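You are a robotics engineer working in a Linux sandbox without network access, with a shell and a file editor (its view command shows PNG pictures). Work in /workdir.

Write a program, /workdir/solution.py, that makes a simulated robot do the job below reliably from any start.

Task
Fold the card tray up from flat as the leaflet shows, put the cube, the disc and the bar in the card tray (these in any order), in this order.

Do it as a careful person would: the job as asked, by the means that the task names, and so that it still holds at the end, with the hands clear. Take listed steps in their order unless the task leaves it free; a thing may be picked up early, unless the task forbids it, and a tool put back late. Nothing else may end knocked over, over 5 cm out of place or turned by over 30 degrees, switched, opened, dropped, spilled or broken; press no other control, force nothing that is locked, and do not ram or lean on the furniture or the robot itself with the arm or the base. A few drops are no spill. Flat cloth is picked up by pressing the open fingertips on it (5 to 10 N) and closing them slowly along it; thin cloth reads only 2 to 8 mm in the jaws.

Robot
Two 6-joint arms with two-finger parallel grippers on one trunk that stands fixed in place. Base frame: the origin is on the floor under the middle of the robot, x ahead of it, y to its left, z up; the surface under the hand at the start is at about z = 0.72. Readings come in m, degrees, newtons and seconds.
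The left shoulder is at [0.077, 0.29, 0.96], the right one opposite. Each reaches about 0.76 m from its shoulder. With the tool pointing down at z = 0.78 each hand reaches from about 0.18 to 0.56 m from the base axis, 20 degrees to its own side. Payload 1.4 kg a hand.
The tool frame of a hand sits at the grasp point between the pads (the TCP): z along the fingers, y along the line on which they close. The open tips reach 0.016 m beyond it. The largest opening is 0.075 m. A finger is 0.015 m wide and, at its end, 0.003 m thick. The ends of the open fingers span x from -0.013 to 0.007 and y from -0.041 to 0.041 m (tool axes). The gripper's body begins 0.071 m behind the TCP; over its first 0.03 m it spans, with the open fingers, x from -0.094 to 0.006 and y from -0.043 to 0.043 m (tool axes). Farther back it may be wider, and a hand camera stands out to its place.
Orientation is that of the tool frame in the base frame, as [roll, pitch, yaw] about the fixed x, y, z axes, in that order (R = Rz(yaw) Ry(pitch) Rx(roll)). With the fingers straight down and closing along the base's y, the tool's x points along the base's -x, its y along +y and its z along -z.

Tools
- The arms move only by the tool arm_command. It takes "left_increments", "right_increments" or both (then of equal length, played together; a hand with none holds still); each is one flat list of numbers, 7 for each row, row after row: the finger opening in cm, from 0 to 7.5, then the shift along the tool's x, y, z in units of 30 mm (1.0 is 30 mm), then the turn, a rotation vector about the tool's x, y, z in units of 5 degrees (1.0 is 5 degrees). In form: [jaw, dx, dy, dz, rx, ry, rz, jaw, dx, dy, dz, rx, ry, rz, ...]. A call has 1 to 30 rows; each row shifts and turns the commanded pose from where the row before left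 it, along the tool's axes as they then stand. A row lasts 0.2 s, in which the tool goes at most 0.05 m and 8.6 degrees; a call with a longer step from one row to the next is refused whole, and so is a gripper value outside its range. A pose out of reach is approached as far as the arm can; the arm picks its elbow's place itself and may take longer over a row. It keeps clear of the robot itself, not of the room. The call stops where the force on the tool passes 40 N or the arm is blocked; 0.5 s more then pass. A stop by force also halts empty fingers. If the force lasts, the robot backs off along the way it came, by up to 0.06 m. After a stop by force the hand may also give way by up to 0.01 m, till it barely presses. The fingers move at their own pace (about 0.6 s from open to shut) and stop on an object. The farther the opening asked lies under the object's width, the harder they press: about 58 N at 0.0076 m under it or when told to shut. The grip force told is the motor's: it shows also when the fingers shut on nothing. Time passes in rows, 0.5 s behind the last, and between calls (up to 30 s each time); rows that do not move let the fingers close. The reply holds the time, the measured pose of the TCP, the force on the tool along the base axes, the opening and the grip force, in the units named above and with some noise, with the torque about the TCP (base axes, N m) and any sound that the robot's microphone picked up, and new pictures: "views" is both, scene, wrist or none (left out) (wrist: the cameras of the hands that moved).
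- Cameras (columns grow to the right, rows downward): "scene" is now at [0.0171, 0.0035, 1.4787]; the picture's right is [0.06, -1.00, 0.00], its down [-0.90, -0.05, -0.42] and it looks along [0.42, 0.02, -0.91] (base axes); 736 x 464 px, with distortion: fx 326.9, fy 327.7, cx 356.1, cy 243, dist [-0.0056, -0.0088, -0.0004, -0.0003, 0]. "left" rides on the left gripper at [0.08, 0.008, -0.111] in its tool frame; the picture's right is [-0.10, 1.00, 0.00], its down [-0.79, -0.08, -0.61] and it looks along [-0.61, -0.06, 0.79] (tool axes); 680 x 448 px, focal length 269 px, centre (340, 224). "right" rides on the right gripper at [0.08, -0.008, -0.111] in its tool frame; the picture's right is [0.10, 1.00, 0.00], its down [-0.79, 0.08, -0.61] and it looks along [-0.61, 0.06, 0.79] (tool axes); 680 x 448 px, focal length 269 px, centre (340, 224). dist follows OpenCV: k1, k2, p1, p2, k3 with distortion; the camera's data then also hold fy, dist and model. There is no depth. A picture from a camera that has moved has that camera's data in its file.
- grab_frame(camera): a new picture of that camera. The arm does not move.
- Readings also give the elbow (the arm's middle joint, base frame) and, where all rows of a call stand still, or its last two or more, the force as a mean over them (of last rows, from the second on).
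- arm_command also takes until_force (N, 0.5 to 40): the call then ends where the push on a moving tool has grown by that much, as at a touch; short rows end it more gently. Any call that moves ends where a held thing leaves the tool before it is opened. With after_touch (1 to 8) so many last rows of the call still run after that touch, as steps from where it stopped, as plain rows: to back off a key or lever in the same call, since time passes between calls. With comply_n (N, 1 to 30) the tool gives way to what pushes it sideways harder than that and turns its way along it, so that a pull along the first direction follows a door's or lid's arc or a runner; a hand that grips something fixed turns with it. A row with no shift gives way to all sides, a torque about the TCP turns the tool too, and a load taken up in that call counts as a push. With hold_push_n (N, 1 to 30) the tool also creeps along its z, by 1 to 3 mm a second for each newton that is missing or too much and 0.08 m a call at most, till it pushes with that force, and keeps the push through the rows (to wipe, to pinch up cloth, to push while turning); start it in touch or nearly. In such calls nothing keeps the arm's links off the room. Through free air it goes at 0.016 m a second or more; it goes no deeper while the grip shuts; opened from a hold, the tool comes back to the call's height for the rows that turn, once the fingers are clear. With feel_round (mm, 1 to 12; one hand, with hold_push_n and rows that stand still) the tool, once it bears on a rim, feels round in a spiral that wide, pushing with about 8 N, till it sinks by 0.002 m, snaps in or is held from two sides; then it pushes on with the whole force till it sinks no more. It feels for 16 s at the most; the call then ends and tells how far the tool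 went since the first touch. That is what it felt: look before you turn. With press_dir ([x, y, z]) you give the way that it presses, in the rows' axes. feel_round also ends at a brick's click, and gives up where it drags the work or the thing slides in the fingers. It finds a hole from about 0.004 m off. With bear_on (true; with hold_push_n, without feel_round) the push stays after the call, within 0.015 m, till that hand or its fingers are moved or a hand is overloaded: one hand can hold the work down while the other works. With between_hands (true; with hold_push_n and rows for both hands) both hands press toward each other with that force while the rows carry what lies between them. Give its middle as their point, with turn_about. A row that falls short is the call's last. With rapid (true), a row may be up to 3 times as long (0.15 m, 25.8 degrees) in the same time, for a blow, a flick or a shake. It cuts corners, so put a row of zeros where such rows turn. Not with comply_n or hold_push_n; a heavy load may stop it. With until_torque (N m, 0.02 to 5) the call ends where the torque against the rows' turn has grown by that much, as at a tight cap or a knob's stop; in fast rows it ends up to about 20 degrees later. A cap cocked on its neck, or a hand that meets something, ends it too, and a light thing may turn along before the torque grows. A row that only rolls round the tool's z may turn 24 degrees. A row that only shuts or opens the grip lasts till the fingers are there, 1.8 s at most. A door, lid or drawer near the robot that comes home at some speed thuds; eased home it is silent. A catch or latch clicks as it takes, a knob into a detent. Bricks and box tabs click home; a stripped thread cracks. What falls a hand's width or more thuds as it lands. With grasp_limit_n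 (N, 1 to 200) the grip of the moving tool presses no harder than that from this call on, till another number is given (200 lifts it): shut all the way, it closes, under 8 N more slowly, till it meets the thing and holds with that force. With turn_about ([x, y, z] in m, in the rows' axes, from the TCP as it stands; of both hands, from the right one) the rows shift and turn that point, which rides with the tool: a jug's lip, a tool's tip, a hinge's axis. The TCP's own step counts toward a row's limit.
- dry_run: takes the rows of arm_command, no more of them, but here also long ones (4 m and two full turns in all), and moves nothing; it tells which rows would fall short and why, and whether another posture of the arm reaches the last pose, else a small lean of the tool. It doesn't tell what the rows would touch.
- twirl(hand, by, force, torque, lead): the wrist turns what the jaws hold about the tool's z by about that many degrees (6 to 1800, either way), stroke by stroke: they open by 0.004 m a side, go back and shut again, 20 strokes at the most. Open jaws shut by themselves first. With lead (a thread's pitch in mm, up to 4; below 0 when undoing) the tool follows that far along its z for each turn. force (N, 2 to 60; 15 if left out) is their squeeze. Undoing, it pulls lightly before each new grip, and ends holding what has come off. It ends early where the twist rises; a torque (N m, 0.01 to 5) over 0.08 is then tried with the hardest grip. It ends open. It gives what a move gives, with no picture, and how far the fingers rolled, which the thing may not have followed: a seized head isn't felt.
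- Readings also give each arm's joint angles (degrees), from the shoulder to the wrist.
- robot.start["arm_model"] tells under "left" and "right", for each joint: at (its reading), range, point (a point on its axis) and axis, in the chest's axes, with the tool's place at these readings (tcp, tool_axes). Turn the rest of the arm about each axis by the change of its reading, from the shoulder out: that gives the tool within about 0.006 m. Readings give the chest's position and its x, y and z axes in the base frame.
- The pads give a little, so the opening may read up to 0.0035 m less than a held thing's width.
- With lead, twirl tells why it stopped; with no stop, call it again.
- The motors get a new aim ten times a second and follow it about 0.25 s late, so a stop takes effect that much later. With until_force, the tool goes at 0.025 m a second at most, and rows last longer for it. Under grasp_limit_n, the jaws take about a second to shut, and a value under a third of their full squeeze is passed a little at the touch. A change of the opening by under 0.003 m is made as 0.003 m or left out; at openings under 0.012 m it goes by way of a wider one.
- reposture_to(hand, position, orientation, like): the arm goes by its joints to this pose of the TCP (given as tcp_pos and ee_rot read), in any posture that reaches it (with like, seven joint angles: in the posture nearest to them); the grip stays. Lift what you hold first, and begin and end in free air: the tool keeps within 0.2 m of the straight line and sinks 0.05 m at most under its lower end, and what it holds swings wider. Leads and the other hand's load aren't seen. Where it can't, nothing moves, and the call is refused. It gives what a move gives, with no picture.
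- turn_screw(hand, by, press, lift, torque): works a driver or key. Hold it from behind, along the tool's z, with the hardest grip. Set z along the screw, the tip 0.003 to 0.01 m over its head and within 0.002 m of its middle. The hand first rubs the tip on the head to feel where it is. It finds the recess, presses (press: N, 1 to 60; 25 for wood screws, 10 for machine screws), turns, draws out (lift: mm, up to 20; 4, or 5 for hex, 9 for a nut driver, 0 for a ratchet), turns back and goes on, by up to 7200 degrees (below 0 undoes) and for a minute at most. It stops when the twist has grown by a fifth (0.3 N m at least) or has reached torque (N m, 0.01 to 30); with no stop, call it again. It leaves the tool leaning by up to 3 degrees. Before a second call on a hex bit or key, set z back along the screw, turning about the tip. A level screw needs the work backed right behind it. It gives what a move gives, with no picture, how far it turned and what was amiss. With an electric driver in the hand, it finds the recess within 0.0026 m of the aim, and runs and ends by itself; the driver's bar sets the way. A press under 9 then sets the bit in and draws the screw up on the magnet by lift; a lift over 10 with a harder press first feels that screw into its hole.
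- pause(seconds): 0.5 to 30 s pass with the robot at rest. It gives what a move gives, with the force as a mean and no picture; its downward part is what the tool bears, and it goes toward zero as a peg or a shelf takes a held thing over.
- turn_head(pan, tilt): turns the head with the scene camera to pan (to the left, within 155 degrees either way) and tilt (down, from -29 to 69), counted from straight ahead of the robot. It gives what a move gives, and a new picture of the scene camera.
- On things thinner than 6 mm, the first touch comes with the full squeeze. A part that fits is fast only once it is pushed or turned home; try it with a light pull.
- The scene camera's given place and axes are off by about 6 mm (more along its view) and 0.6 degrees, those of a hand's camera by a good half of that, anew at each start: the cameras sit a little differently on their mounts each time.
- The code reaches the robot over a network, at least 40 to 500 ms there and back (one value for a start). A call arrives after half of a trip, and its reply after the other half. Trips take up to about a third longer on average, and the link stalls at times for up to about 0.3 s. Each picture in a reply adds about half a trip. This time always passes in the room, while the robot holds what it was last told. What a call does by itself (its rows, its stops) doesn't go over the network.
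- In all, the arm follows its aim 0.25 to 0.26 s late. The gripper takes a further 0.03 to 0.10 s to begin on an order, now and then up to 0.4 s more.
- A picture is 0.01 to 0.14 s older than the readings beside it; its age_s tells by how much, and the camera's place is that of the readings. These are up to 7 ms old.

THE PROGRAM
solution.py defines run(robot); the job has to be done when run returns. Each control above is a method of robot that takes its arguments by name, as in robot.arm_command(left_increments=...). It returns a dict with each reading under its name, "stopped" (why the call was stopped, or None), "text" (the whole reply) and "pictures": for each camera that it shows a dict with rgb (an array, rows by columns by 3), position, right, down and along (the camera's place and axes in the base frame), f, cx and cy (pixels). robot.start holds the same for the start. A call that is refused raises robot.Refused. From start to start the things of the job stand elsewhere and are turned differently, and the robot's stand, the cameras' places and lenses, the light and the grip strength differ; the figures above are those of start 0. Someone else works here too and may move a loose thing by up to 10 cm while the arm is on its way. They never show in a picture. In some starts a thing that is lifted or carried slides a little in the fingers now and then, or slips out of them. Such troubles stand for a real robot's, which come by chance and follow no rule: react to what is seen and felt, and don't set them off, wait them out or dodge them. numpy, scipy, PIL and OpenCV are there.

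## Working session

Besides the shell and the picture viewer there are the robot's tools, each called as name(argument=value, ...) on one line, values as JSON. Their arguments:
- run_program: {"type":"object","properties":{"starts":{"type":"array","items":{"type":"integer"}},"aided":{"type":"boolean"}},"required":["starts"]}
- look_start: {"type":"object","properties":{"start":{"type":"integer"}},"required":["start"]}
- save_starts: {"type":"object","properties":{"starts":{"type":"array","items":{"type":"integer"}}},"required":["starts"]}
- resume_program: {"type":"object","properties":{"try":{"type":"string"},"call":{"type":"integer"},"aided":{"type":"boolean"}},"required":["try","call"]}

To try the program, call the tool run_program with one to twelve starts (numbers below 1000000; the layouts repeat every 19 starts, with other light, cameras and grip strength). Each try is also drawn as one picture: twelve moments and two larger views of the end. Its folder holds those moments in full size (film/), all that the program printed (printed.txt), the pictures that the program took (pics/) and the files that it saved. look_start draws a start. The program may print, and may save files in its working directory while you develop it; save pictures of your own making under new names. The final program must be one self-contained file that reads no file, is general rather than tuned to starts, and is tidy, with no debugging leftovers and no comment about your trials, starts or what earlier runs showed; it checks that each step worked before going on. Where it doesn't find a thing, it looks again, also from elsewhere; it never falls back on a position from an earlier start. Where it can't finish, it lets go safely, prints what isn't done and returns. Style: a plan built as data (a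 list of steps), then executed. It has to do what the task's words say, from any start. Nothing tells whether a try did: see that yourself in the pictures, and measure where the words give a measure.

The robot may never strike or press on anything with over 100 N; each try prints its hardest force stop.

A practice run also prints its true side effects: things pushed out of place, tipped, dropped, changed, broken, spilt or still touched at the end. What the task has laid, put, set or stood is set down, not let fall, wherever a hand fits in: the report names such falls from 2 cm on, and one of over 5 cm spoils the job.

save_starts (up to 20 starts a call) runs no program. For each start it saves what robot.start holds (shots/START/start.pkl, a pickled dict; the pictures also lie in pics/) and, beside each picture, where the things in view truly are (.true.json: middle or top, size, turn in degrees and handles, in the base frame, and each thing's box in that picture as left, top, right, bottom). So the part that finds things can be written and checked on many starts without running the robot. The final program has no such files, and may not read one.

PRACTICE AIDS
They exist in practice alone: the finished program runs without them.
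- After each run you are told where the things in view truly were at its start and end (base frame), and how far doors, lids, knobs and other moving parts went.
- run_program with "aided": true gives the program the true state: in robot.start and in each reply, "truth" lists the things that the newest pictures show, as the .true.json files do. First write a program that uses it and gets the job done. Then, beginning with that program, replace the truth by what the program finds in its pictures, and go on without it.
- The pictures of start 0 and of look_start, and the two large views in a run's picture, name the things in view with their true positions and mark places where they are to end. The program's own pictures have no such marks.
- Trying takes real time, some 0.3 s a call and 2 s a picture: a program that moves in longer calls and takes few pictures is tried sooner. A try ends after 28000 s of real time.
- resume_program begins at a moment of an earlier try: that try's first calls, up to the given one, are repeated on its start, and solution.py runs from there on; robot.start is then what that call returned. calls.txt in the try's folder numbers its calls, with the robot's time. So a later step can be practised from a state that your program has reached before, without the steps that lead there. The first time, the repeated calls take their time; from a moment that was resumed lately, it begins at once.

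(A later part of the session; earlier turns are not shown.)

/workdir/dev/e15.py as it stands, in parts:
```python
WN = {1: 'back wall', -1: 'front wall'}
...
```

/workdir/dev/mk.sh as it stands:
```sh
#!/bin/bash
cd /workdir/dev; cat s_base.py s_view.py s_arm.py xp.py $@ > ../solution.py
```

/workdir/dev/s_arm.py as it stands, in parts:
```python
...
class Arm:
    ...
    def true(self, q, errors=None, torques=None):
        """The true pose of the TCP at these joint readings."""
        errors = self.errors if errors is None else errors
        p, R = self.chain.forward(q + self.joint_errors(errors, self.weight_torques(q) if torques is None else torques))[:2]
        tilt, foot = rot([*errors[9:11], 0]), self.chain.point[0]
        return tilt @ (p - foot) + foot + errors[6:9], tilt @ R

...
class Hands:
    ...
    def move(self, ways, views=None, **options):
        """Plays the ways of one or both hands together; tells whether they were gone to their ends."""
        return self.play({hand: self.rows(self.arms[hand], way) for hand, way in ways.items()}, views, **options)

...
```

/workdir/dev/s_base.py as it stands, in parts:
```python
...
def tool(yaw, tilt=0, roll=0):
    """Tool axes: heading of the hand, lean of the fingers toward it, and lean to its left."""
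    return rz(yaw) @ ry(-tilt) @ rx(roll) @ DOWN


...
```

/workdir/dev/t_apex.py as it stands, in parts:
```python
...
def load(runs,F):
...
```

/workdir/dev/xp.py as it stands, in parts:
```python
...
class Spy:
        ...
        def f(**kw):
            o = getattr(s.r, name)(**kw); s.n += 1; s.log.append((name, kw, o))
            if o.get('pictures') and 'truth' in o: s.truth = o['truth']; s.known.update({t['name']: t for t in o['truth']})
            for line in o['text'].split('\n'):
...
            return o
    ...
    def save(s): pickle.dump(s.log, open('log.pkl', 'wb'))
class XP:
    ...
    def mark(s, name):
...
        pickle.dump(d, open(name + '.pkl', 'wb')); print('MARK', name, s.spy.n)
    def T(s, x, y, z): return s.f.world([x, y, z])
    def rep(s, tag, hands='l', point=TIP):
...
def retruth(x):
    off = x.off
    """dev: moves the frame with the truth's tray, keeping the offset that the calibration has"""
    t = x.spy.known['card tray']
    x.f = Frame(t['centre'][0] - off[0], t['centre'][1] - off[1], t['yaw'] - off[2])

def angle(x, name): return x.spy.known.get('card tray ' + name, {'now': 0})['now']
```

```bash
cd /workdir/dev; cat s_arm.py xp.py e15.py r.py
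```

```text
TIP = np.array([0.003, 0.0, 0.016])         # the end of the shut fingers, in tool axes
APEX = np.array([0.005, 0.0025, 0.016])     # the point of a finger as its camera sees it, from the jaw's face
OPEN = 0.075
# What is calibrated for an arm: joint offsets, the shift and tilt of its foot, the sag of four joints,
# and the shift and turn of its camera; each with its usual value and spread.
USUAL = np.concatenate([np.zeros(11), np.radians([0.04, 0.08, 0.5, 0.5]), np.zeros(6)])
SPREAD = np.concatenate([np.radians([1.5] * 3 + [2.5] * 3), [0.005] * 3, np.radians([0.8] * 2),
                         np.radians([0.04, 0.08, 0.4, 0.5]), [0.004] * 3, np.radians([0.35] * 3)])


class Arm:
    """Turns an arm's readings into true poses, and true poses into aims."""

    def __init__(self, start, hand):
        self.hand, self.chain, self.errors = hand, Chain(start, hand), USUAL.copy()
        self.read(start)
        self.jaw = min(self.width, OPEN)
        self.rebase()

    def read(self, reply):
        hand = self.hand
        self.p_read = np.array(reply[hand + '_tcp_pos'])
        self.R_read = Rotation.from_euler('xyz', reply[hand + '_ee_rot'], degrees=True).as_matrix()
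        self.q = self.chain.inverse(self.p_read, self.R_read, np.radians(reply[hand + '_joint angles'])[Chain.USED])[0]
        self.force, self.width = np.array(reply[hand + '_ft_force']), reply[hand + '_gripper_width']

    def rebase(self):
        self.q_aim = self.q

    def weight_torques(self, q):
        _, R, points, axes = self.chain.forward(q)
        centres = np.array([points[1] + points[2], points[2] + points[3], points[3] + points[5],
                            2 * points[5] + 0.06 * R[:, 2]]) / 2
        borne = (np.array([1, 2, 3, 5]) >= np.arange(1, 5)[:, None]) * np.array([15, 10, 8, 7])
        levers = borne @ centres - borne.sum(1)[:, None] * points[1:5]
        return axes[1:5, 1] * levers[:, 0] - axes[1:5, 0] * levers[:, 1]

    @staticmethod
    def joint_errors(errors, torques):
        return errors[:6] + np.concatenate([[0], errors[11:15] * torques, [0]])

    def true(self, q, errors=None, torques=None):
        """The true pose of the TCP at these joint readings."""
        errors = self.errors if errors is None else errors
        p, R = self.chain.forward(q + self.joint_errors(errors, self.weight_torques(q) if torques is None else torques))[:2]
        tilt, foot = rot([*errors[9:11], 0]), self.chain.point[0]
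        return tilt @ (p - foot) + foot + errors[6:9], tilt @ R

    def solve(self, p, R, q, margin=0.0):
        """Joint aims near q for a true pose of the TCP, and by how much they miss it."""
        tilt, foot = rot([*self.errors[9:11], 0]), self.chain.point[0]
        bent = self.joint_errors(self.errors, self.weight_torques(q))
        q, miss = self.chain.inverse(tilt.T @ (p - foot - self.errors[6:9]) + foot, tilt.T @ R, q + bent, margin)
        return q - self.joint_errors(self.errors, self.weight_torques(q - bent)), miss

    def at(self, point=TIP):
        p, R = self.true(self.q)
        return p + R @ point

    def aim(self, point=TIP):
        p, R = self.true(self.q_aim)
        return p + R @ point, R

    def shot(self, picture):
        """The hand camera's view, placed where the camera truly is."""
        view = View(picture)
        p, R = self.chain.forward(self.q)[:2]
        view.q, view.torques, view.width = self.q, self.weight_torques(self.q), self.width
        view.mount = R.T @ (view.pos - p), R.T @ view.R
        view.pos, view.R = self.camera(view, self.errors)
        return view

    @staticmethod
    def mount(view, errors):
        return view.mount[0] + errors[15:18], rot(errors[18:21]) @ view.mount[1]

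    def camera(self, view, errors):
        p, R = self.true(view.q, errors, view.torques)
        pos, axes = self.mount(view, errors)
        return p + R @ pos, R @ axes


def finger_points(width):
    return np.array([APEX * (1, side, 1) + (0, side * width / 2, 0) for side in (1, -1)])


def calibrate(arms, traces, tips, frames):
    """Fits the arms' errors and the blank's frames to traces (hand, view, frame number, outline) and fingertips."""
    n = len(USUAL)

    def unpack(x):
        errors = {hand: USUAL + SPREAD * x[i * n:(i + 1) * n] for i, hand in enumerate(HANDS)}
        return errors, [f.moved(*d * (0.01, 0.01, 1.0)) for f, d in zip(frames, x[2 * n:].reshape(-1, 3))]

    def outline_misses(errors, moved):
        return [((view.project(moved[k].world(points), *arms[hand].camera(view, errors[hand])) - hit) * normal).sum(1)
                for hand, view, k, (points, hit, normal) in traces]

    def misses(x):
        errors, moved = unpack(x)
        fingers = [(view.project(finger_points(view.width), *Arm.mount(view, errors[hand])) - uv).ravel() * 5
                   for hand, view, uv in tips]
        outlines = [m / np.sqrt(1 + m * m / 4) ** 0.5 * 5 / np.sqrt(len(m)) for m in outline_misses(errors, moved)]
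        return np.concatenate(outlines + fingers + [x])

    x = np.concatenate([(arms[hand].errors - USUAL) / SPREAD for hand in HANDS] + [np.zeros(3 * len(frames))])
    errors, moved = unpack(least_squares(misses, x, method='lm', max_nfev=12 * len(x), ftol=1e-4).x)
    for hand in HANDS:
        arms[hand].errors = errors[hand]
    return moved, [np.sqrt(np.mean(m * m)) for m in outline_misses(errors, moved)]


class Hands:
    """Moves the arms along ways given in true poses."""

    def __init__(self, robot):
        self.robot = robot
        self.arms = {hand: Arm(robot.start, hand) for hand in HANDS}
        self.reply = robot.start

    def call(self, name, **arguments):
        self.reply = getattr(self.robot, name)(**arguments)
        if 'left_tcp_pos' in self.reply:
            for arm in self.arms.values():
                arm.read(self.reply)
        return self.reply

    def view(self, camera, fresh=True):
        if fresh:
            self.call('grab_frame', camera=camera)
        picture = self.reply['pictures'][camera]
        return View(picture) if camera == 'scene' else self.arms[camera].shot(picture)

    def rows(self, arm, way):
        """Joint aims and jaw openings, a row each, along legs that name a place p for a point of the tool,
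        its axes R, the jaw, the step per row and rows of rest at the end."""
        q, jaw, rows = arm.q_aim, arm.jaw, []
        tcp, R0 = arm.true(q)
        point = TIP
        for leg in way:
            point, jaw = leg.get('point', point), leg.get('jaw', jaw)
            p0 = tcp + R0 @ point
            p1, R1 = leg.get('p', p0), leg.get('R', R0)
            turn = rotvec(R1 @ R0.T)
            count = leg.get('rows') or int(1 + max(np.linalg.norm(p1 - p0) / leg.get('step', 0.025),
                                                   np.degrees(np.linalg.norm(turn)) / 7))
            for k in np.arange(1, count + 1) / count:
                R = rot(k * turn) @ R0
                tcp = p0 + k * (p1 - p0) - R @ point
                q, miss = arm.solve(tcp, R, q)
                if miss > 0.003:
                    raise Trouble(f'the {arm.hand} hand cannot reach {np.round(tcp, 3)}')
                rows.append((q, jaw))
            rows += [(q, jaw)] * leg.get('rest', 0)
            R0 = R1
        return rows

    def move(self, ways, views=None, **options):
        """Plays the ways of one or both hands together; tells whether they were gone to their ends."""
        return self.play({hand: self.rows(self.arms[hand], way) for hand, way in ways.items()}, views, **options)

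    def play(self, paths, views=None, **options):
        length = max(map(len, paths.values()))
        for first in range(0, length, 30):
            arguments = dict(options, **({'views': views} if views and first + 30 >= length else {}))
            for hand, path in paths.items():
                arm, increments = self.arms[hand], []
                p0, R0 = arm.chain.forward(arm.q_aim)[:2]
                for i in range(first, min(first + 30, length)):
                    arm.q_aim, arm.jaw = path[min(i, len(path) - 1)]
                    p, R = arm.chain.forward(arm.q_aim)[:2]
                    increments += [arm.jaw * 100, *(R0.T @ (p - p0) / 0.03), *(np.degrees(rotvec(R0.T @ R)) / 5)]
                    p0, R0 = p, R
                arguments[hand + '_increments'] = [round(float(x), 6) for x in increments]
            reply = self.call('arm_command', **arguments)
            short = [hand for hand in paths if reply['stopped'] or f'{hand} hand out of reach' in reply['text']]
            for hand in short:
                self.arms[hand].rebase()
            if short:
                return False
        return True


np.set_printoptions(precision=1, suppress=True, linewidth=200)
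class Spy:
    """dev wrapper: logs calls"""
    def __init__(s, robot, start=None, first=0):
        s.r = robot; s.start = dict(robot.start); s.Refused = robot.Refused; s.log = []; s.known = {t['name']: t for t in robot.start.get('truth', [])}; s.n = first; s.truth = robot.start.get('truth')
        if start is not None: s.start['arm_model'] = start
        s.log.append(('start', {}, s.start))
    def __getattr__(s, name):
        def f(**kw):
            o = getattr(s.r, name)(**kw); s.n += 1; s.log.append((name, kw, o))
            if o.get('pictures') and 'truth' in o: s.truth = o['truth']; s.known.update({t['name']: t for t in o['truth']})
            for line in o['text'].split('\n'):
                if not line.startswith(('left_', 'right_', 'chest', 'head', 'time', 'left joints', 'right joints', 'truth')) and name != 'dry_run' and line.strip() not in ('', 'taken'): print(f'   [{s.n}]', line[:230])
            return o
        return f
    def save(s): pickle.dump(s.log, open('log.pkl', 'wb'))
class XP:
    def __init__(s, robot, state=None):
        if state:
            d = pickle.load(open(state, 'rb')); s.spy = Spy(robot, d['model'], d['n']); s.h = Hands(s.spy); s.f = Frame(*d['frame']); s.off = d.get('off'); s.spy.known = {**d.get('known', {}), **s.spy.known}
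            for k, a in s.h.arms.items(): a.errors, a.q_aim, a.jaw = d[k]
        else:
            s.spy = Spy(robot); s.h = Hands(s.spy)
    def mark(s, name):
        d = dict(known=s.spy.known, off=getattr(s, 'off', None), model=s.spy.start['arm_model'], n=s.spy.n, frame=(*s.f.origin[:2], s.f.yaw), **{k: (a.errors, a.q_aim, a.jaw) for k, a in s.h.arms.items()})
        pickle.dump(d, open(name + '.pkl', 'wb')); print('MARK', name, s.spy.n)
    def T(s, x, y, z): return s.f.world([x, y, z])
    def rep(s, tag, hands='l', point=TIP):
        t = f'{s.spy.n:3d} {tag}:'
        for h in hands:
            a = s.h.arms['left' if h == 'l' else 'right']
            t += f' {h} aim {s.f.local(a.aim(point)[0])} at {s.f.local(a.at(point))} F {s.f.R.T @ a.force}'
        o = s.h.reply
        if o.get('pictures') and 'truth' in o:
            ang = {''.join(w[0] for w in x['name'].split()[2:]): round(x['now']) for x in o['truth'] if 'now' in x and abs(x['now']) > 0.5}
            t += ' | ' + ' '.join(f'{k}={v}' for k, v in sorted(ang.items()))
            for x in o['truth']:
                if x['name'] == 'card tray': t += f" tray {s.f.local(np.array(x['centre']) - (*s.off[:2], 0))} {wrap(x['yaw'] - s.f.yaw):.0f} {x['tilt']}"
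        print(t)
def dev_calib(x):
    h = x.h
    x.f, fit = locate_blank(View(h.reply['pictures']['scene']))
    C = x.f.origin; traces, tips = [], []
    park = {'left': dict(p=np.array([0.27, 0.2, 0.95]), R=tool(-30, 10)), 'right': dict(p=np.array([0.25, -0.36, 0.95]), R=tool(0, 10))}
    h.move({k: [dict(park[k], jaw=OPEN)] for k in HANDS})
    for hand, sg in (('right', 1), ('left', -1)):
        a = h.arms[hand]
        d = C - a.chain.point[0]; head = np.degrees(np.arctan2(d[1], d[0]))
        for yaw, tilt, roll, dist in ((0, 5, 0, .26), (0, 20, 0, .22), (-25, 10, 20, .24), (40, 20, -15, .24), (70, 5, -10, .24), (20, -5, 15, .2), (-30, 15, 0, .3)):
            for lean in range(0, 45, 4):
                R = rz(head) @ ry(-lean) @ tool(sg * yaw, tilt, sg * roll); p = C - R @ unit([-0.42, 0, 0.9]) * dist + R @ [-0.077, 0, 0.127]
                q, miss = a.solve(p - R @ TIP, R, a.q_aim, 0.15)
                if miss < 1e-3 and q[2] > np.radians(40): break

            h.move({hand: [dict(p=p, R=R, rest=4)]}, views='wrist')
            v = h.view(hand, False)
            f, fit = locate_blank(v, x.f, 0.06)
            tr = trace_blank(v, f)
            if tr is not None: traces.append((hand, v, 0, tr))
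            uv = [fingertip(v.light, g) for g in v.project(finger_points(v.width), *Arm.mount(v, a.errors))]

            if all(u is not None for u in uv): tips.append((hand, v, np.array(uv)))
        h.move({hand: [park[hand]]})
    best = []
    for hand in HANDS:
        T = [t for t in tips if t[0] == hand]; best.append((hand, T[0][1], np.median([t[2] for t in T], 0)))
    import time; t = time.time()
    (x.f,), rms = calibrate(h.arms, traces, best, [x.f])
    print('rms', np.round(rms, 2).tolist(), time.time() - t, x.f.origin.round(4).tolist(), x.f.yaw)
    t = [t for t in x.spy.start['truth'] if t['name'] == 'card tray'][0]
    x.off = np.array([*(t['centre'][:2] - x.f.origin[:2]), 0])
def finger(side, jaw):
    return np.array([0.005, side * (jaw / 2 + 0.001), 0.016])
def retruth(x):
    off = x.off
    """dev: moves the frame with the truth's tray, keeping the offset that the calibration has"""
    t = x.spy.known['card tray']
    x.f = Frame(t['centre'][0] - off[0], t['centre'][1] - off[1], t['yaw'] - off[2])

def angle(x, name): return x.spy.known.get('card tray ' + name, {'now': 0})['now']
WN = {1: 'back wall', -1: 'front wall'}
def pry(x, side, top, grip, force, xt=10, head=180, tilt=5, c=14, hand='right'):
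    h = x.h; a = h.arms[hand]; k = hand[0]; T = x.T; s = side
    th = np.radians(angle(x, WN[side])); edge = 61.5 + 53.4 * np.cos(th) + 1.5 * np.sin(th)
    Rf = lambda r: x.f.R @ rx(side * r) @ tool(head, tilt)
    y = 61.5 - c - 2; jaw = (edge + 4 - y) / 1000; pt = finger(s, jaw); z = -4
    h.move({hand: [dict(p=T(xt, side * y, 30 + 53 * np.sin(th)), R=Rf(-3), jaw=jaw, point=pt), dict(p=T(xt, side * y, 9), step=.01, rest=2), dict(p=T(xt, side * y, z), step=.003, rest=1)]})
    z -= (force - a.force[2]) / 1.4
    h.move({hand: [dict(p=T(xt, side * y, z), point=pt, step=.004), dict(jaw=0, rows=3, rest=3)]}, grasp_limit_n=grip)
    w0 = a.width; pt = finger(s, w0); y = x.f.local(a.aim(pt)[0])[1] - 3 * side; x.rep(f'shut {w0} {h.reply[hand + "_grip_force"]}', k, pt)
    h.move({hand: [dict(p=T(xt, y, z + max(0, r - 20) * 0.1), point=pt, R=Rf(r), rows=1) for r in np.linspace(-3, top, int(top / 2.5))[1:]] + [dict(rest=1)]}, views='wrist')
    x.rep(f'roll {top} {a.width} {h.reply[hand + "_grip_force"]}', k, finger(s, a.width))
    h.move({hand: [dict(p=T(xt, y, 0), point=pt, jaw=0.075, rows=3, rest=1), dict(p=T(xt, y, 15), point=pt), dict(p=T(xt, y, 70), R=Rf(0), point=pt)]}, views='wrist'); x.rep('off', '')
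    retruth(x)
def erect(x, side, top=138, xt=10, head=180, tilt=15, lean=30, hand='right', dwell=0):
    h = x.h; a = h.arms[hand]; k = hand[0]; T = x.T; th = angle(x, WN[side])
    W = lambda a, r: T(xt, side * (61.5 + r * np.cos(np.radians(a))), 1.5 + r * np.sin(np.radians(a)))
    Rw = lambda a: x.f.R @ rx(side * (a - 90)) @ tool(head, tilt)
    first = max(th, 90 - lean); R = Rw(first); p = W(th, 24)
    h.move({hand: [dict(p=p - 0.05 * R[:, 2], R=R, jaw=.036), dict(p=p, step=.01, rest=1), dict(p=W(first, 24), jaw=0, rows=4, rest=2)]}, views='wrist', grasp_limit_n=200); x.rep('grip', k)
    h.move({hand: [dict(p=W(a, 21), R=Rw(a), step=.01) for a in np.linspace(first, top, 16)] + [dict(rest=2)]}, views='wrist'); x.rep(f'up {top}', k)
    if dwell: h.call('pause', seconds=dwell)
    h.move({hand: [dict(p=W(a, 23), R=Rw(a), step=.01) for a in np.arange(top, 84, -6)] + [dict(jaw=.04, rows=4), dict(p=W(85, 70))]}, views='wrist'); x.rep('open', '')
    retruth(x)
def run(robot):
    x = XP(robot, '/workdir/runs/014_start10/cal.pkl'); h = x.h; T = x.T; x.off = np.array([0.0053, 0.0005, 0])
    try:
        for side in (1, -1):
            for top, grip, force in ((14, 18, 28), (32, 15, 25), (55, 15, 22)): pry(x, side, top, grip, force)
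            erect(x, side)
        x.mark('walls')
    finally:
        x.spy.save()
```

```bash
cd /workdir; ls runs; ls runs/026_start10 runs/026_start10/pics runs/026_start10/film; cat dev/mont.py; cat runs/026_start10/calls.txt | tail -35; nproc; free -g
```

```text
002_start7
003_start13
003_start4
004_start4
005_start4
006_start4
007_start4
008_start4
009_start4
010_start4
011_start4
012_start4
013_start4
014_start10
015_start10
016_start10
017_start10
018_start10
019_start10
020_start10
021_start10
022_start10
023_start10
024_start10
025_start10
026_start10
runs/026_start10:
calls.txt
film
film.png
log.pkl
pics
printed.txt
solution.py
walls.pkl

runs/026_start10/film:
00_52s.png
01_61s.png
02_76s.png
03_84s.png
04_101s.png
05_106s.png
06_123s.png
07_135s.png
08_154s.png
09_167s.png
10_190s.png
11_190s.png

runs/026_start10/pics:
032_right.json
032_right.png
033_right.json
033_right.png
038_right.json
038_right.png
039_right.json
039_right.png
044_right.json
044_right.png
046_right.json
046_right.png
047_right.json
047_right.png
049_right.json
049_right.png
050_right.json
050_right.png
055_right.json
055_right.png
056_right.json
056_right.png
060_right.json
060_right.png
062_right.json
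062_right.png
066_right.json
066_right.png
067_right.json
067_right.png
069_right.json
069_right.png
070_right.json
070_right.png
071_right.json
071_right.png
import sys
from PIL import Image, ImageDraw
def mont(files, out, cols=2, scale=1.0, crop=None):
    ims=[]
    for f in files:
        im=Image.open(f).convert('RGB')
        if crop: im=im.crop(crop)
        im=im.resize((int(im.width*scale),int(im.height*scale)),Image.LANCZOS)
        ImageDraw.Draw(im).text((4,4),f.split('/')[-1],fill=(255,255,0)); ims.append(im)
    w=max(i.width for i in ims); h=max(i.height for i in ims)
    W=Image.new('RGB',(w*cols,h*((len(ims)+cols-1)//cols)))
    for j,im in enumerate(ims): W.paste(im,((j%cols)*w,(j//cols)*h))
    W.save(out)
if __name__=='__main__':
    import argparse
    a=argparse.ArgumentParser(); a.add_argument('files',nargs='+'); a.add_argument('-c',type=int,default=2); a.add_argument('-s',type=float,default=1); a.add_argument('-o',default='/workdir/tmp/a.png'); a.add_argument('--crop',default=None)
    a=a.parse_args(); mont(a.files,a.o,a.c,a.s,tuple(map(int,a.crop.split(','))) if a.crop else None)
13 42.1 s arm_command
14 44.9 s arm_command
15 48.3 s arm_command
16 51.7 s arm_command
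17 55.1 s arm_command
18 60.7 s arm_command
19 68.3 s arm_command
20 70.2 s arm_command
21 72.7 s arm_command
22 76.2 s arm_command
23 83.8 s arm_command
24 87.2 s arm_command
25 90.2 s arm_command
26 93.7 s arm_command
27 101.0 s arm_command
28 106.5 s arm_command
29 110.0 s arm_command
30 114.5 s arm_command
31 119.2 s arm_command
32 123.2 s arm_command
33 127.5 s arm_command
34 135.1 s arm_command
35 137.0 s arm_command
36 139.6 s arm_command
37 143.0 s arm_command
38 150.4 s arm_command
39 153.9 s arm_command
40 156.8 s arm_command
41 160.3 s arm_command
42 167.5 s arm_command
43 173.0 s arm_command
44 176.5 s arm_command
45 180.9 s arm_command
46 185.6 s arm_command
47 189.7 s arm_command
2
               total        used        free      shared  buff/cache   available
Mem:               3           0           3           0           0           3
Swap:              0           0           0
```

```bash
cd /workdir; python -c "
import json
d=json.load(open('shots/10/pics/000_scene.true.json'))
for t in (d if isinstance(d,list) else d.get('things',d)):
    print(t)
" | cut -c1-420; cat dev/map1.py | head -60
```

```text
{'name': 'card tray', 'centre': [0.384, -0.102, 0.721], 'size': [0.196, 0.123, 0.003], 'yaw': -132.0, 'tilt': 0, 'foot_top_z': [0.72, 0.723], 'box': [340, 235, 440, 322]}
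{'name': 'cube', 'centre': [0.686, -0.085, 0.736], 'size': [0.033, 0.033, 0.033], 'yaw': 31.0, 'tilt': 0, 'foot_top_z': [0.72, 0.753], 'box': [366, 162, 383, 182]}
{'name': 'card tray inside', 'top': [0.387, -0.105, 0.723], 'size': [0.152, 0.096], 'yaw': -132.0}
{'name': 'disc', 'centre': [0.667, 0.176, 0.73], 'size': [0.046, 0.046, 0.02], 'yaw': -100.0, 'tilt': 0, 'foot_top_z': [0.72, 0.74]}
{'name': 'bar', 'centre': [0.578, 0.119, 0.729], 'size': [0.018, 0.07, 0.018], 'yaw': -167.0, 'tilt': 0, 'foot_top_z': [0.72, 0.738], 'box': [283, 202, 312, 214]}
{'name': 'card tray left front ear', 'centre': [0.402, 0.047, 0.721], 'handles': [[0.42, 0.061, 0.721]], 'moves': 'turns', 'axis': [0.74, -0.67, 0.0], 'pivot': [0.382, 0.028, 0.721], 'now': 0.0, 'shut_open': [90.0, 0.0], 'box': [314, 259, 340, 286]}
{'name': 'card tray right outer wall', 'centre': [0.3, -0.195, 0.721], 'moves': 'turns', 'axis': [-0.74, 0.67, 0.0], 'pivot': [0.318, -0.175, 0.721], 'now': 0.0, 'shut_open': [90.0, 0.0], 'box': [409, 282, 460, 339]}
{'name': 'card tray right front ear', 'centre': [0.238, -0.134, 0.721], 'handles': [[0.226, -0.154, 0.721]], 'moves': 'turns', 'axis': [-0.74, 0.67, 0.0], 'pivot': [0.255, -0.113, 0.721], 'now': 0.0, 'shut_open': [90.0, 0.0], 'box': [394, 322, 427, 351]}
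{'name': 'card tray right wall top', 'centre': [0.28, -0.217, 0.721], 'moves': 'turns', 'axis': [-0.74, 0.67, 0.0], 'pivot': [0.283, -0.214, 0.721], 'now': 0.0, 'shut_open': [90.0, 0.0], 'box': [430, 297, 461, 339]}
{'name': 'card tray right inner wall', 'centre': [0.261, -0.239, 0.721], 'handles': [[0.249, -0.252, 0.721]], 'moves': 'turns', 'axis': [-0.74, 0.67, 0.0], 'pivot': [0.278, -0.219, 0.721], 'now': 0.0, 'shut_open': [90.0, 0.0], 'box': [432, 298, 480, 353]}
{'name': 'card tray front wall', 'centre': [0.319, -0.043, 0.721], 'moves': 'turns', 'axis': [0.67, 0.74, 0.0], 'pivot': [0.339, -0.061, 0.721], 'now': 0.0, 'shut_open': [90.0, 0.0], 'box': [326, 270, 408, 340]}
{'name': 'card tray right back ear', 'centre': [0.367, -0.251, 0.721], 'handles': [[0.349, -0.265, 0.721]], 'moves': 'turns', 'axis': [-0.74, 0.67, 0.0], 'pivot': [0.386, -0.232, 0.721], 'now': 0.0, 'shut_open': [90.0, 0.0], 'box': [440, 266, 468, 294]}
{'name': 'card tray back wall', 'centre': [0.45, -0.161, 0.721], 'moves': 'turns', 'axis': [-0.67, -0.74, 0.0], 'pivot': [0.43, -0.143, 0.721], 'now': 0.0, 'shut_open': [90.0, 0.0], 'box': [374, 222, 452, 281]}
{'name': 'card tray left outer wall', 'centre': [0.468, -0.009, 0.721], 'moves': 'turns', 'axis': [0.74, -0.67, 0.0], 'pivot': [0.45, -0.029, 0.721], 'now': 0.0, 'shut_open': [90.0, 0.0], 'box': [324, 224, 373, 269]}
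{'name': 'card tray left wall top', 'centre': [0.488, 0.013, 0.721], 'moves': 'turns', 'axis': [0.74, -0.67, 0.0], 'pivot': [0.486, 0.01, 0.721], 'now': 0.0, 'shut_open': [90.0, 0.0], 'box': [323, 223, 356, 256]}
{'name': 'card tray left inner wall', 'centre': [0.508, 0.035, 0.721], 'handles': [[0.52, 0.048, 0.721]], 'moves': 'turns', 'axis': [0.74, -0.67, 0.0], 'pivot': [0.49, 0.015, 0.721], 'now': 0.0, 'shut_open': [90.0, 0.0], 'box': [308, 213, 353, 254]}
exec(open('s_base.py').read()+open('s_view.py').read())
import json
cell=0.003; xs=np.arange(1.0,0.05,-cell); ys=np.arange(0.42,-0.6,-cell)
X,Y=np.meshgrid(xs,ys,indexing='ij'); P=np.stack([X,Y,X*0+TABLE],-1)
def px(p): return (int((0.42-p[1])/cell),int((1.0-p[0])/cell))
tiles=[]
for st in range(19):
    o=pickle.load(open(f'../shots/{st}/start.pkl','rb')); im=np.zeros(X.shape+(3,),np.uint8)
    for c in ('left','right','scene'):
        v=View(o['pictures'][c]); uv=v.project(P).astype(np.float32); w=cv2.remap(v.rgb,uv[...,0],uv[...,1],cv2.INTER_LINEAR)
        hue=np.nan_to_num(v.at(v.hue,uv)); m=(np.abs(hue)>0.17)|(c=='scene')&(im.sum(2)==0)
        im[m]=w[m]
    im=(255*(im/255)**0.7).astype(np.uint8)
    T={}
    for c in ['scene','left','right']:
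        for t in json.load(open(f'../shots/{st}/pics/000_{c}.true.json'))['things']: T[t['name']]=t
    for n in('cube','disc','bar'): cv2.circle(im,px(T[n]['centre']),8,(255,0,0),1)
    for s in(1,-1):
        cv2.circle(im,px((.06,.3*s)),int(.48/cell),(0,255,0),1)
    cv2.line(im,px((.1,0)),px((1,0)),(255,255,0),1)
    for x in (.2,.3,.4,.5,.6,.7): cv2.line(im,px((x,.01)),px((x,-.01)),(255,255,0),1)
    cv2.putText(im,str(st),(5,20),0,.7,(255,255,0),2); tiles.append(im)
tiles.append(tiles[0]*0)
cv2.imwrite('../tmp/a.png',np.vstack([np.hstack(tiles[i:i+5]) for i in range(0,20,5)])[...,::-1])
```

View /workdir/runs/026_start10/film/11_190s.png

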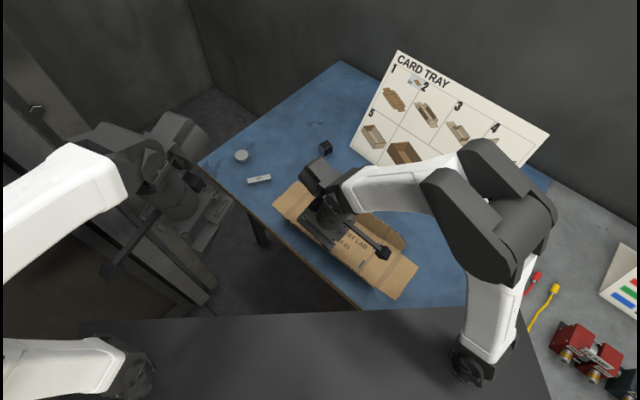

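```bash
cd /workdir/dev; python map1.py
```

```text
(no output)
```

View /workdir/tmp/a.png

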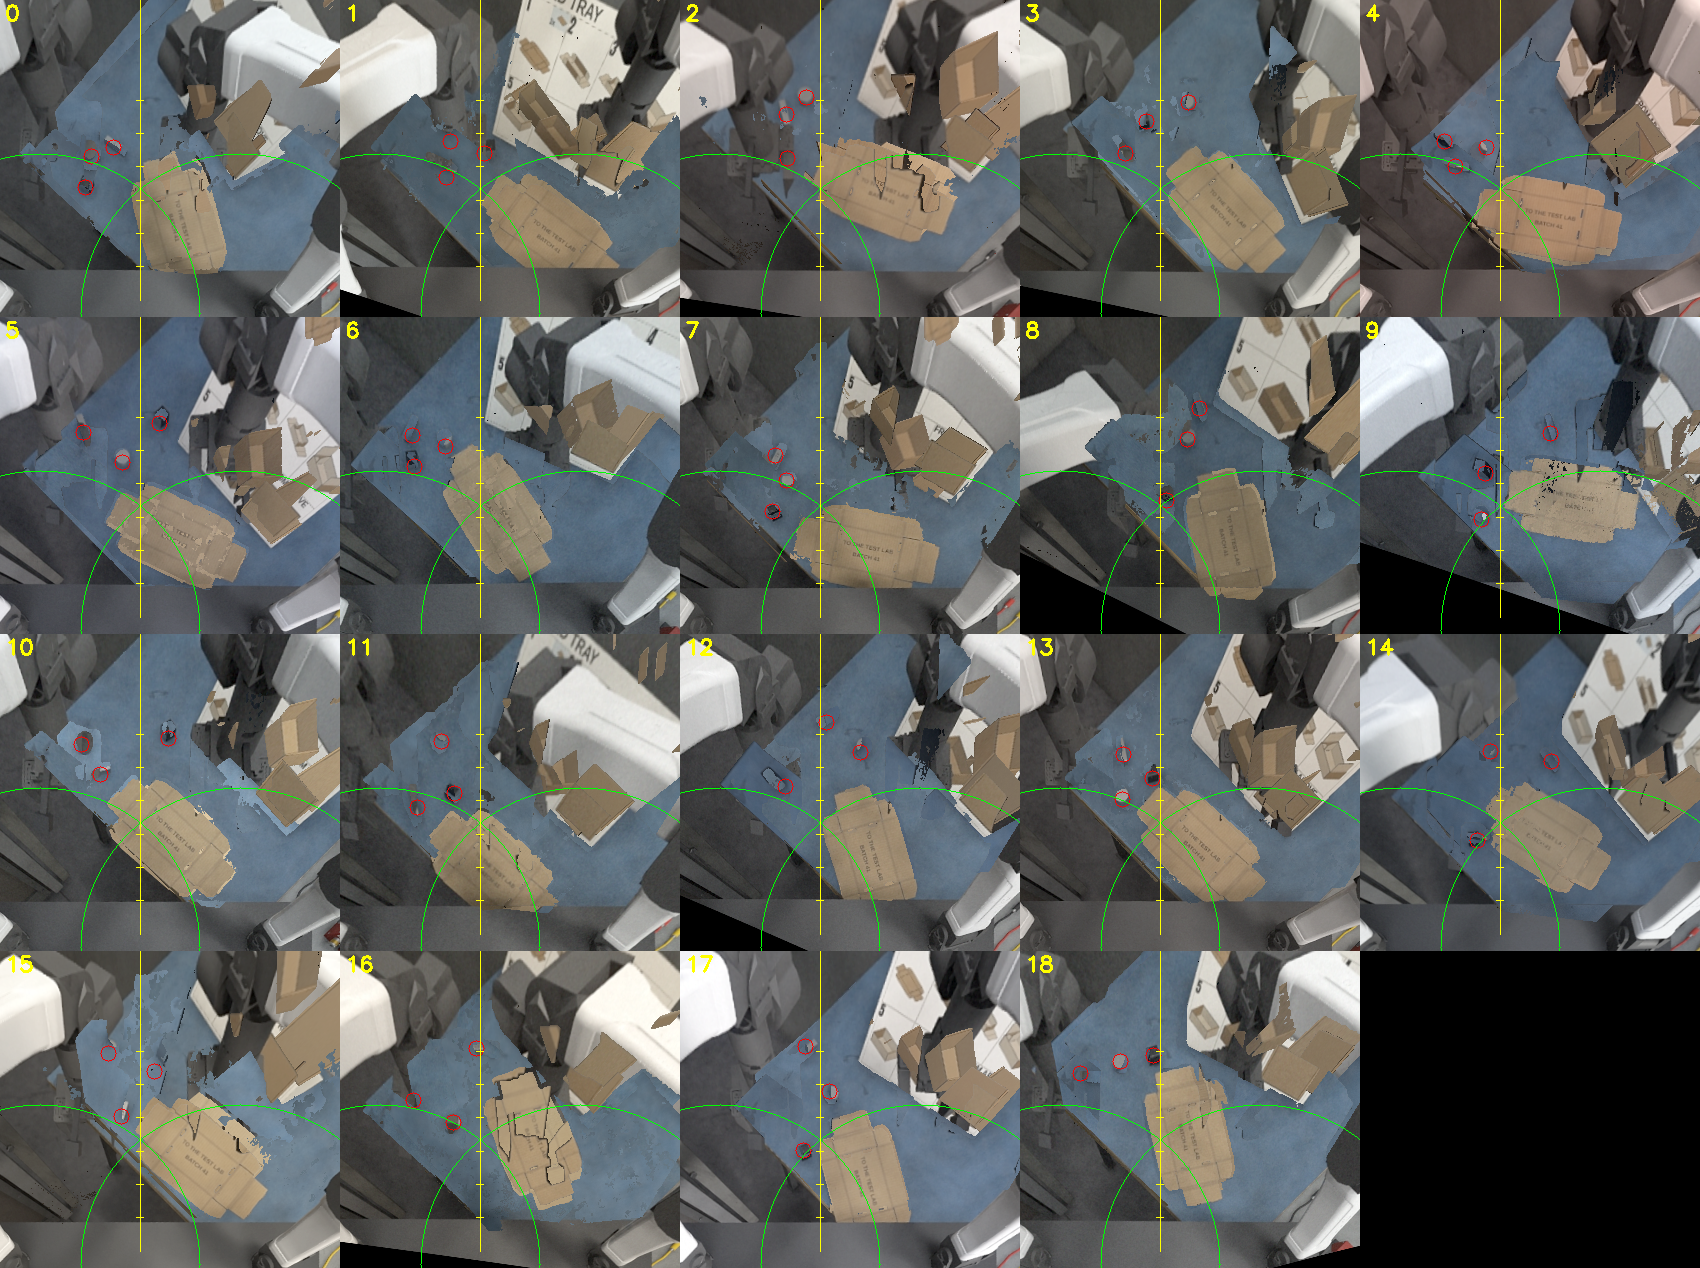

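```bash
cd /workdir/dev; cat > e16.py <<'EOF'
def hold(x, at=(-40, 5), head=45, tilt=24, force=22, jaw=0.04):
    h = x.h; a = h.arms['left']; T = x.T
    R = x.f.R @ tool(head, tilt); pt = np.array([0.005, 0, 0.016])
    h.move({'left': [dict(p=T(*at, 130), R=R, jaw=jaw, point=pt), dict(p=T(*at, 12), step=.015, rest=2), dict(p=T(*at, -4), step=.003, rest=1)]})
    z = -4 - (force - a.force[2]) / 1.4
    h.move({'left': [dict(p=T(*at, z), point=pt, step=.004, rest=1)]}, views='wrist'); x.rep('hold', 'l', pt)
def ear(x, side, top=135, radius=38, z=30, head=180, tilt=22):
    h = x.h; T = x.T; w = np.radians(angle(x, WN[side])); R = x.f.R @ tool(head, tilt)
    yh = 61.5 + 48 * np.cos(w)
    P = lambda a, z=z: T(94.9 + radius * np.cos(np.radians(a)), side * (yh - radius * np.sin(np.radians(a))), z)
    h.move({'right': [dict(p=P(-40, 90), R=R, jaw=0), dict(p=P(-40), step=.015, rest=1)]}, views='wrist'); x.rep('beside', 'r')
    h.move({'right': [dict(p=P(a), rows=1) for a in np.arange(-30, 71, 10)] + [dict(rest=1)]}, views='wrist'); x.rep('70', 'r')
    h.move({'right': [dict(p=P(a), rows=1) for a in np.linspace(80, top, 7)] + [dict(rest=2)]}, views='wrist'); x.rep('top', 'r')
    h.move({'right': [dict(p=P(a), rows=1) for a in np.linspace(top - 10, 50, 8)] + [dict(p=P(50, 100))]}, views='wrist'); x.rep('off', 'r')
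EOF
cat > r.py <<'EOF'
def run(robot):
    x = XP(robot, '/workdir/runs/026_start10/walls.pkl'); h = x.h; T = x.T
    try:
        h.move({'right': [dict(p=T(60, -60, 120)), dict(p=T(140, 0, 120), R=x.f.R @ tool(180, 22))]}, views='wrist'); retruth(x)
        hold(x); retruth(x)
        x.mark('held')
        for side in (1, -1): ear(x, side)
        x.mark('ears')
    finally:
        x.spy.save()
EOF
./mk.sh e15.py e16.py r.py
```

```text
(no output)
```

resume_program(try="026_start10", call=47, aided=true)

```text
start 10: the program crashed; ended at 218 s after 11 calls; force stops 0; side effects: lab tray is still touched; picture: runs/027_start10/film.png
truly, at the start (base frame, m): card tray middle [0.384, -0.102, 0.721], turned -132.0 degrees; cube middle [0.686, -0.085, 0.736], turned 31.0 degrees; card tray inside top [0.387, -0.105, 0.723], turned -132.0 degrees; disc middle [0.667, 0.176, 0.73], turned -100.0 degrees; bar middle [0.578, 0.119, 0.729], turned -167.0 degrees; card tray left front ear middle [0.402, 0.047, 0.721], turned to 0.0 degrees (shut 90.0, open 0.0); card tray right outer wall middle [0.3, -0.195, 0.721], turned to 0.0 degrees (shut 90.0, open 0.0); card tray right front ear middle [0.238, -0.134, 0.721], turned to 0.0 degrees (shut 90.0, open 0.0); card tray right wall top middle [0.28, -0.217, 0.721], turned to 0.0 degrees (shut 90.0, open 0.0); card tray right inner wall middle [0.261, -0.239, 0.721], turned to 0.0 degrees (shut 90.0, open 0.0); card tray front wall middle [0.319, -0.043, 0.721], turned to 0.0 degrees (shut 90.0, open 0.0); card tray right back ear middle [0.367, -0.251, 0.721], turned to 0.0 degrees (shut 90.0, open 0.0); card tray back wall middle [0.45, -0.161, 0.721], turned to 0.0 degrees (shut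 90.0, open 0.0); card tray left outer wall middle [0.468, -0.009, 0.721], turned to 0.0 degrees (shut 90.0, open 0.0); card tray left wall top middle [0.488, 0.013, 0.721], turned to 0.0 degrees (shut 90.0, open 0.0); card tray left inner wall middle [0.508, 0.035, 0.721], turned to 0.0 degrees (shut 90.0, open 0.0)
truly, at the end (base frame, m): card tray middle [0.393, -0.109, 0.721], turned -133.0 degrees; cube middle [0.686, -0.085, 0.736], turned 31.0 degrees; card tray inside top [0.396, -0.112, 0.723], turned -133.0 degrees; disc middle [0.667, 0.176, 0.73], turned -100.0 degrees; bar middle [0.578, 0.119, 0.729], turned -167.0 degrees; card tray right front ear middle [0.259, -0.151, 0.746], turned to -1.1 degrees (shut 90.0, open 0.0); card tray back wall middle [0.444, -0.157, 0.747], turned to 73.5 degrees (shut 90.0, open 0.0); card tray left outer wall middle [0.479, -0.018, 0.722], turned to 1.0 degrees (shut 90.0, open 0.0); card tray front wall middle [0.343, -0.062, 0.747], turned to 73.1 degrees (shut 90.0, open 0.0); card tray left back ear middle [0.527, -0.068, 0.746], turned to -1.0 degrees (shut 90.0, open 0.0); card tray left front ear middle [0.426, 0.027, 0.745], turned to -1.1 degrees (shut 90.0, open 0.0); card tray left wall top middle [0.499, 0.004, 0.722], turned to 0.0 degrees (shut 90.0, open 0.0); card tray right outer wall middle [0.308, -0.201, 0.722], turned to 0.0 degrees (shut 90.0, open 0.0); card tray right wall top middle [0.288, -0.222, 0.722], turned to 1.3 degrees (shut 90.0, open 0.0); card tray right inner wall middle [0.268, -0.244, 0.722], turned to 0.1 degrees (shut 90.0, open 0.0); card tray left inner wall middle [0.519, 0.025, 0.723], turned to -0.0 degrees (shut 90.0, open 0.0)
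truly, parts that move: card tray left front ear turns from 90 (shut) to 0 (open) degrees: 0 at the start, -3.4 to 0.1 on the way, -1.1 at the end; card tray right outer wall turns from 90 (shut) to 0 (open) degrees: 0 at the start, -3.2 to 0.6 on the way, 0 at the end; card tray right front ear turns from 90 (shut) to 0 (open) degrees: 0 at the start, -3.4 to 0.7 on the way, -1.1 at the end; card tray right wall top turns from 90 (shut) to 0 (open) degrees: 0 at the start, 0 to 2.7 on the way, 1.3 at the end; card tray right inner wall turns from 90 (shut) to 0 (open) degrees: 0 at the start, 0 to 0.1 on the way, 0.1 at the end; card tray front wall turns from 90 (shut) to 0 (open) degrees: 0 at the start, 0 to 137.7 on the way, 73.1 at the end; card tray right back ear turns from 90 (shut) to 0 (open) degrees: 0 at the start, -4 to 17.4 on the way, 5.6 at the end; card tray back wall turns from 90 (shut) to 0 (open) degrees: 0 at the start, 0 to 138.2 on the way, 73.5 at the end
be=-1 lfe=-1 low=1 rbe=17 rfe=-1 row=-3 rwt=3 tray [0. 0. 3.] 0 1
 54 top: r aim [68.  49.2 30. ] at [84.6 58.4 29.4] F [7.6 0.8 3.6] | bw=103 fw=73 lbe=-1 lfe=-1 low=1 rbe=16 rfe=-1 row=-2 rwt=2 tray [0. 0. 2.] 0 0
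 55 off: r aim [119.3  47.  100. ] at [115.5  50.8 100.4] F [ 0.2  0.3 -2.6] | bw=74 fw=73 lbe=-1 lfe=-1 low=1 rbe=6 rfe=-1 rwt=1 tray [ 0.7 -0.7  1. ] 0 0
   [56] right hand out of reach, approached as far as the arm can: row 9 (row 9: the arm would meet the robot's body; short by 0.012 m and 0.0 degrees)
 56 beside: r aim [ 126.2 -100.7   60.5] at [ 126.2 -100.7   60.5] F [ 0.3 -0.4  2.8] | bw=74 fw=73 lbe=-1 lfe=-1 low=1 rfe=-1 rwt=1 tray [ 0.7 -0.7  1. ] 0 0
   [57] right hand out of reach, approached as far as the arm can: row 1 (row 1: the arm would meet the robot's body; short by 0.033 m and 0.0 degrees)
 57 70: r aim [ 125.2 -100.4   60.4] at [ 125.2 -100.4   60.4] F [ 1.  -0.7  2.2] | bw=74 fw=73 lbe=-1 lfe=-1 low=1 rfe=-1 rwt=1 tray [ 0.7 -0.7  1. ] 0 0
Traceback (most recent call last):
  File "solution.py", line 554, in run
    for side in (1, -1): ear(x, side)
                         ~~~^^^^^^^^^
  File "solution.py", line 546, in ear
    h.move({'right': [dict(p=P(a), rows=1) for a in np.linspace(80, top, 7)] + [dict(rest=2)]}, views='wrist'); x.rep('top', 'r')
    ~~~~~~^^^^^^^^^^^^^^^^^^^^^^^^^^^^^^^^^^^^^^^^^^^^^^^^^^^^^^^^^^^^^^^^^^^^^^^^^^^^^^^^^^^^^^^^^^^^^^^^^^^^
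  File "solution.py", line 406, in move
    return self.play({hand: self.rows(self.arms[hand], way) for hand, way in ways.items()}, views, **options)
           ~~~~~~~~~^^^^^^^^^^^^^^^^^^^^^^^^^^^^^^^^^^^^^^^^^^^^^^^^^^^^^^^^^^^^^^^^^^^^^^^^^^^^^^^^^^^^^^^^^
  File "solution.py", line 421, in play
    reply = self.call('arm_command', **arguments)
  File "solution.py", line 368, in call
    self.reply = getattr(self.robot, name)(**arguments)
                 ~~~~~~~~~~~~~~~~~~~~~~~~~^^^^^^^^^^^^^
  File "solution.py", line 439, in f
    o = getattr(s.r, name)(**kw); s.n += 1; s.log.append((name, kw, o))
Refused: row 1 steps farther than a row can; nothing moved
```

```bash
cd /workdir; head -20 runs/027_start10/printed.txt; ls runs/027_start10/pics runs/027_start10/film; python dev/mont.py runs/027_start10/pics/05[2-5]_right.png runs/027_start10/film/05* runs/027_start10/film/11* -c 2
```

```text
 51 hold: l aim [-40.    5.  -13.9] at [-41.7   2.9  -1. ] F [ -0.7 -10.   22.6] | bw=72 fw=73 lbe=-1 lfe=-1 rbe=-1 rfe=-1 tray [-0.7  0.7  1. ] 0 0
MARK held 51
 52 beside: r aim [124.  100.5  30. ] at [126.3 100.5  32.1] F [-0.1 -0.4  2.3] | bw=72 fw=73 lbe=-1 lfe=-1 rbe=-1 rfe=-1 tray [0. 0. 1.] 0 0
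 53 70: r aim [107.9  40.4  30. ] at [129.6  48.1  28.3] F [11.1  1.6  7.4] | bw=105 fw=73 lbe=-1 lfe=-1 low=1 rbe=17 rfe=-1 row=-3 rwt=3 tray [0. 0. 3.] 0 1
 54 top: r aim [68.  49.2 30. ] at [84.6 58.4 29.4] F [7.6 0.8 3.6] | bw=103 fw=73 lbe=-1 lfe=-1 low=1 rbe=16 rfe=-1 row=-2 rwt=2 tray [0. 0. 2.] 0 0
 55 off: r aim [119.3  47.  100. ] at [115.5  50.8 100.4] F [ 0.2  0.3 -2.6] | bw=74 fw=73 lbe=-1 lfe=-1 low=1 rbe=6 rfe=-1 rwt=1 tray [ 0.7 -0.7  1. ] 0 0
   [56] right hand out of reach, approached as far as the arm can: row 9 (row 9: the arm would meet the robot's body; short by 0.012 m and 0.0 degrees)
 56 beside: r aim [ 126.2 -100.7   60.5] at [ 126.2 -100.7   60.5] F [ 0.3 -0.4  2.8] | bw=74 fw=73 lbe=-1 lfe=-1 low=1 rfe=-1 rwt=1 tray [ 0.7 -0.7  1. ] 0 0
   [57] right hand out of reach, approached as far as the arm can: row 1 (row 1: the arm would meet the robot's body; short by 0.033 m and 0.0 degrees)
 57 70: r aim [ 125.2 -100.4   60.4] at [ 125.2 -100.4   60.4] F [ 1.  -0.7  2.2] | bw=74 fw=73 lbe=-1 lfe=-1 low=1 rfe=-1 rwt=1 tray [ 0.7 -0.7  1. ] 0 0
Traceback (most recent call last):
  File "solution.py", line 554, in run
    for side in (1, -1): ear(x, side)
                         ~~~^^^^^^^^^
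  File "solution.py", line 546, in ear
    h.move({'right': [dict(p=P(a), rows=1) for a in np.linspace(80, top, 7)] + [dict(rest=2)]}, views='wrist'); x.rep('top', 'r')
runs/027_start10/film:
00_52s.png
01_68s.png
02_76s.png
03_90s.png
04_106s.png
05_114s.png
06_135s.png
07_143s.png
08_167s.png
09_190s.png
10_200s.png
11_218s.png

runs/027_start10/pics:
072_right.json
072_right.png
074_right.json
074_right.png
078_left.json
078_left.png
079_right.json
079_right.png
080_right.json
080_right.png
081_right.json
081_right.png
083_right.json
083_right.png
084_right.json
084_right.png
085_right.json
085_right.pngTraceback (most recent call last):
  File "/workdir/dev/mont.py", line 17, in <module>
    a=a.parse_args(); mont(a.files,a.o,a.c,a.s,tuple(map(int,a.crop.split(','))) if a.crop else None)
                      ~~~~^^^^^^^^^^^^^^^^^^^^^^^^^^^^^^^^^^^^^^^^^^^^^^^^^^^^^^^^^^^^^^^^^^^^^^^^^^^
  File "/workdir/dev/mont.py", line 6, in mont
    im=Image.open(f).convert('RGB')
       ~~~~~~~~~~^^^
    fp = builtins.open(filename, "rb")
FileNotFoundError: [Errno 2] No such file or directory: 'runs/027_start10/pics/05[2-5]_right.png'
```

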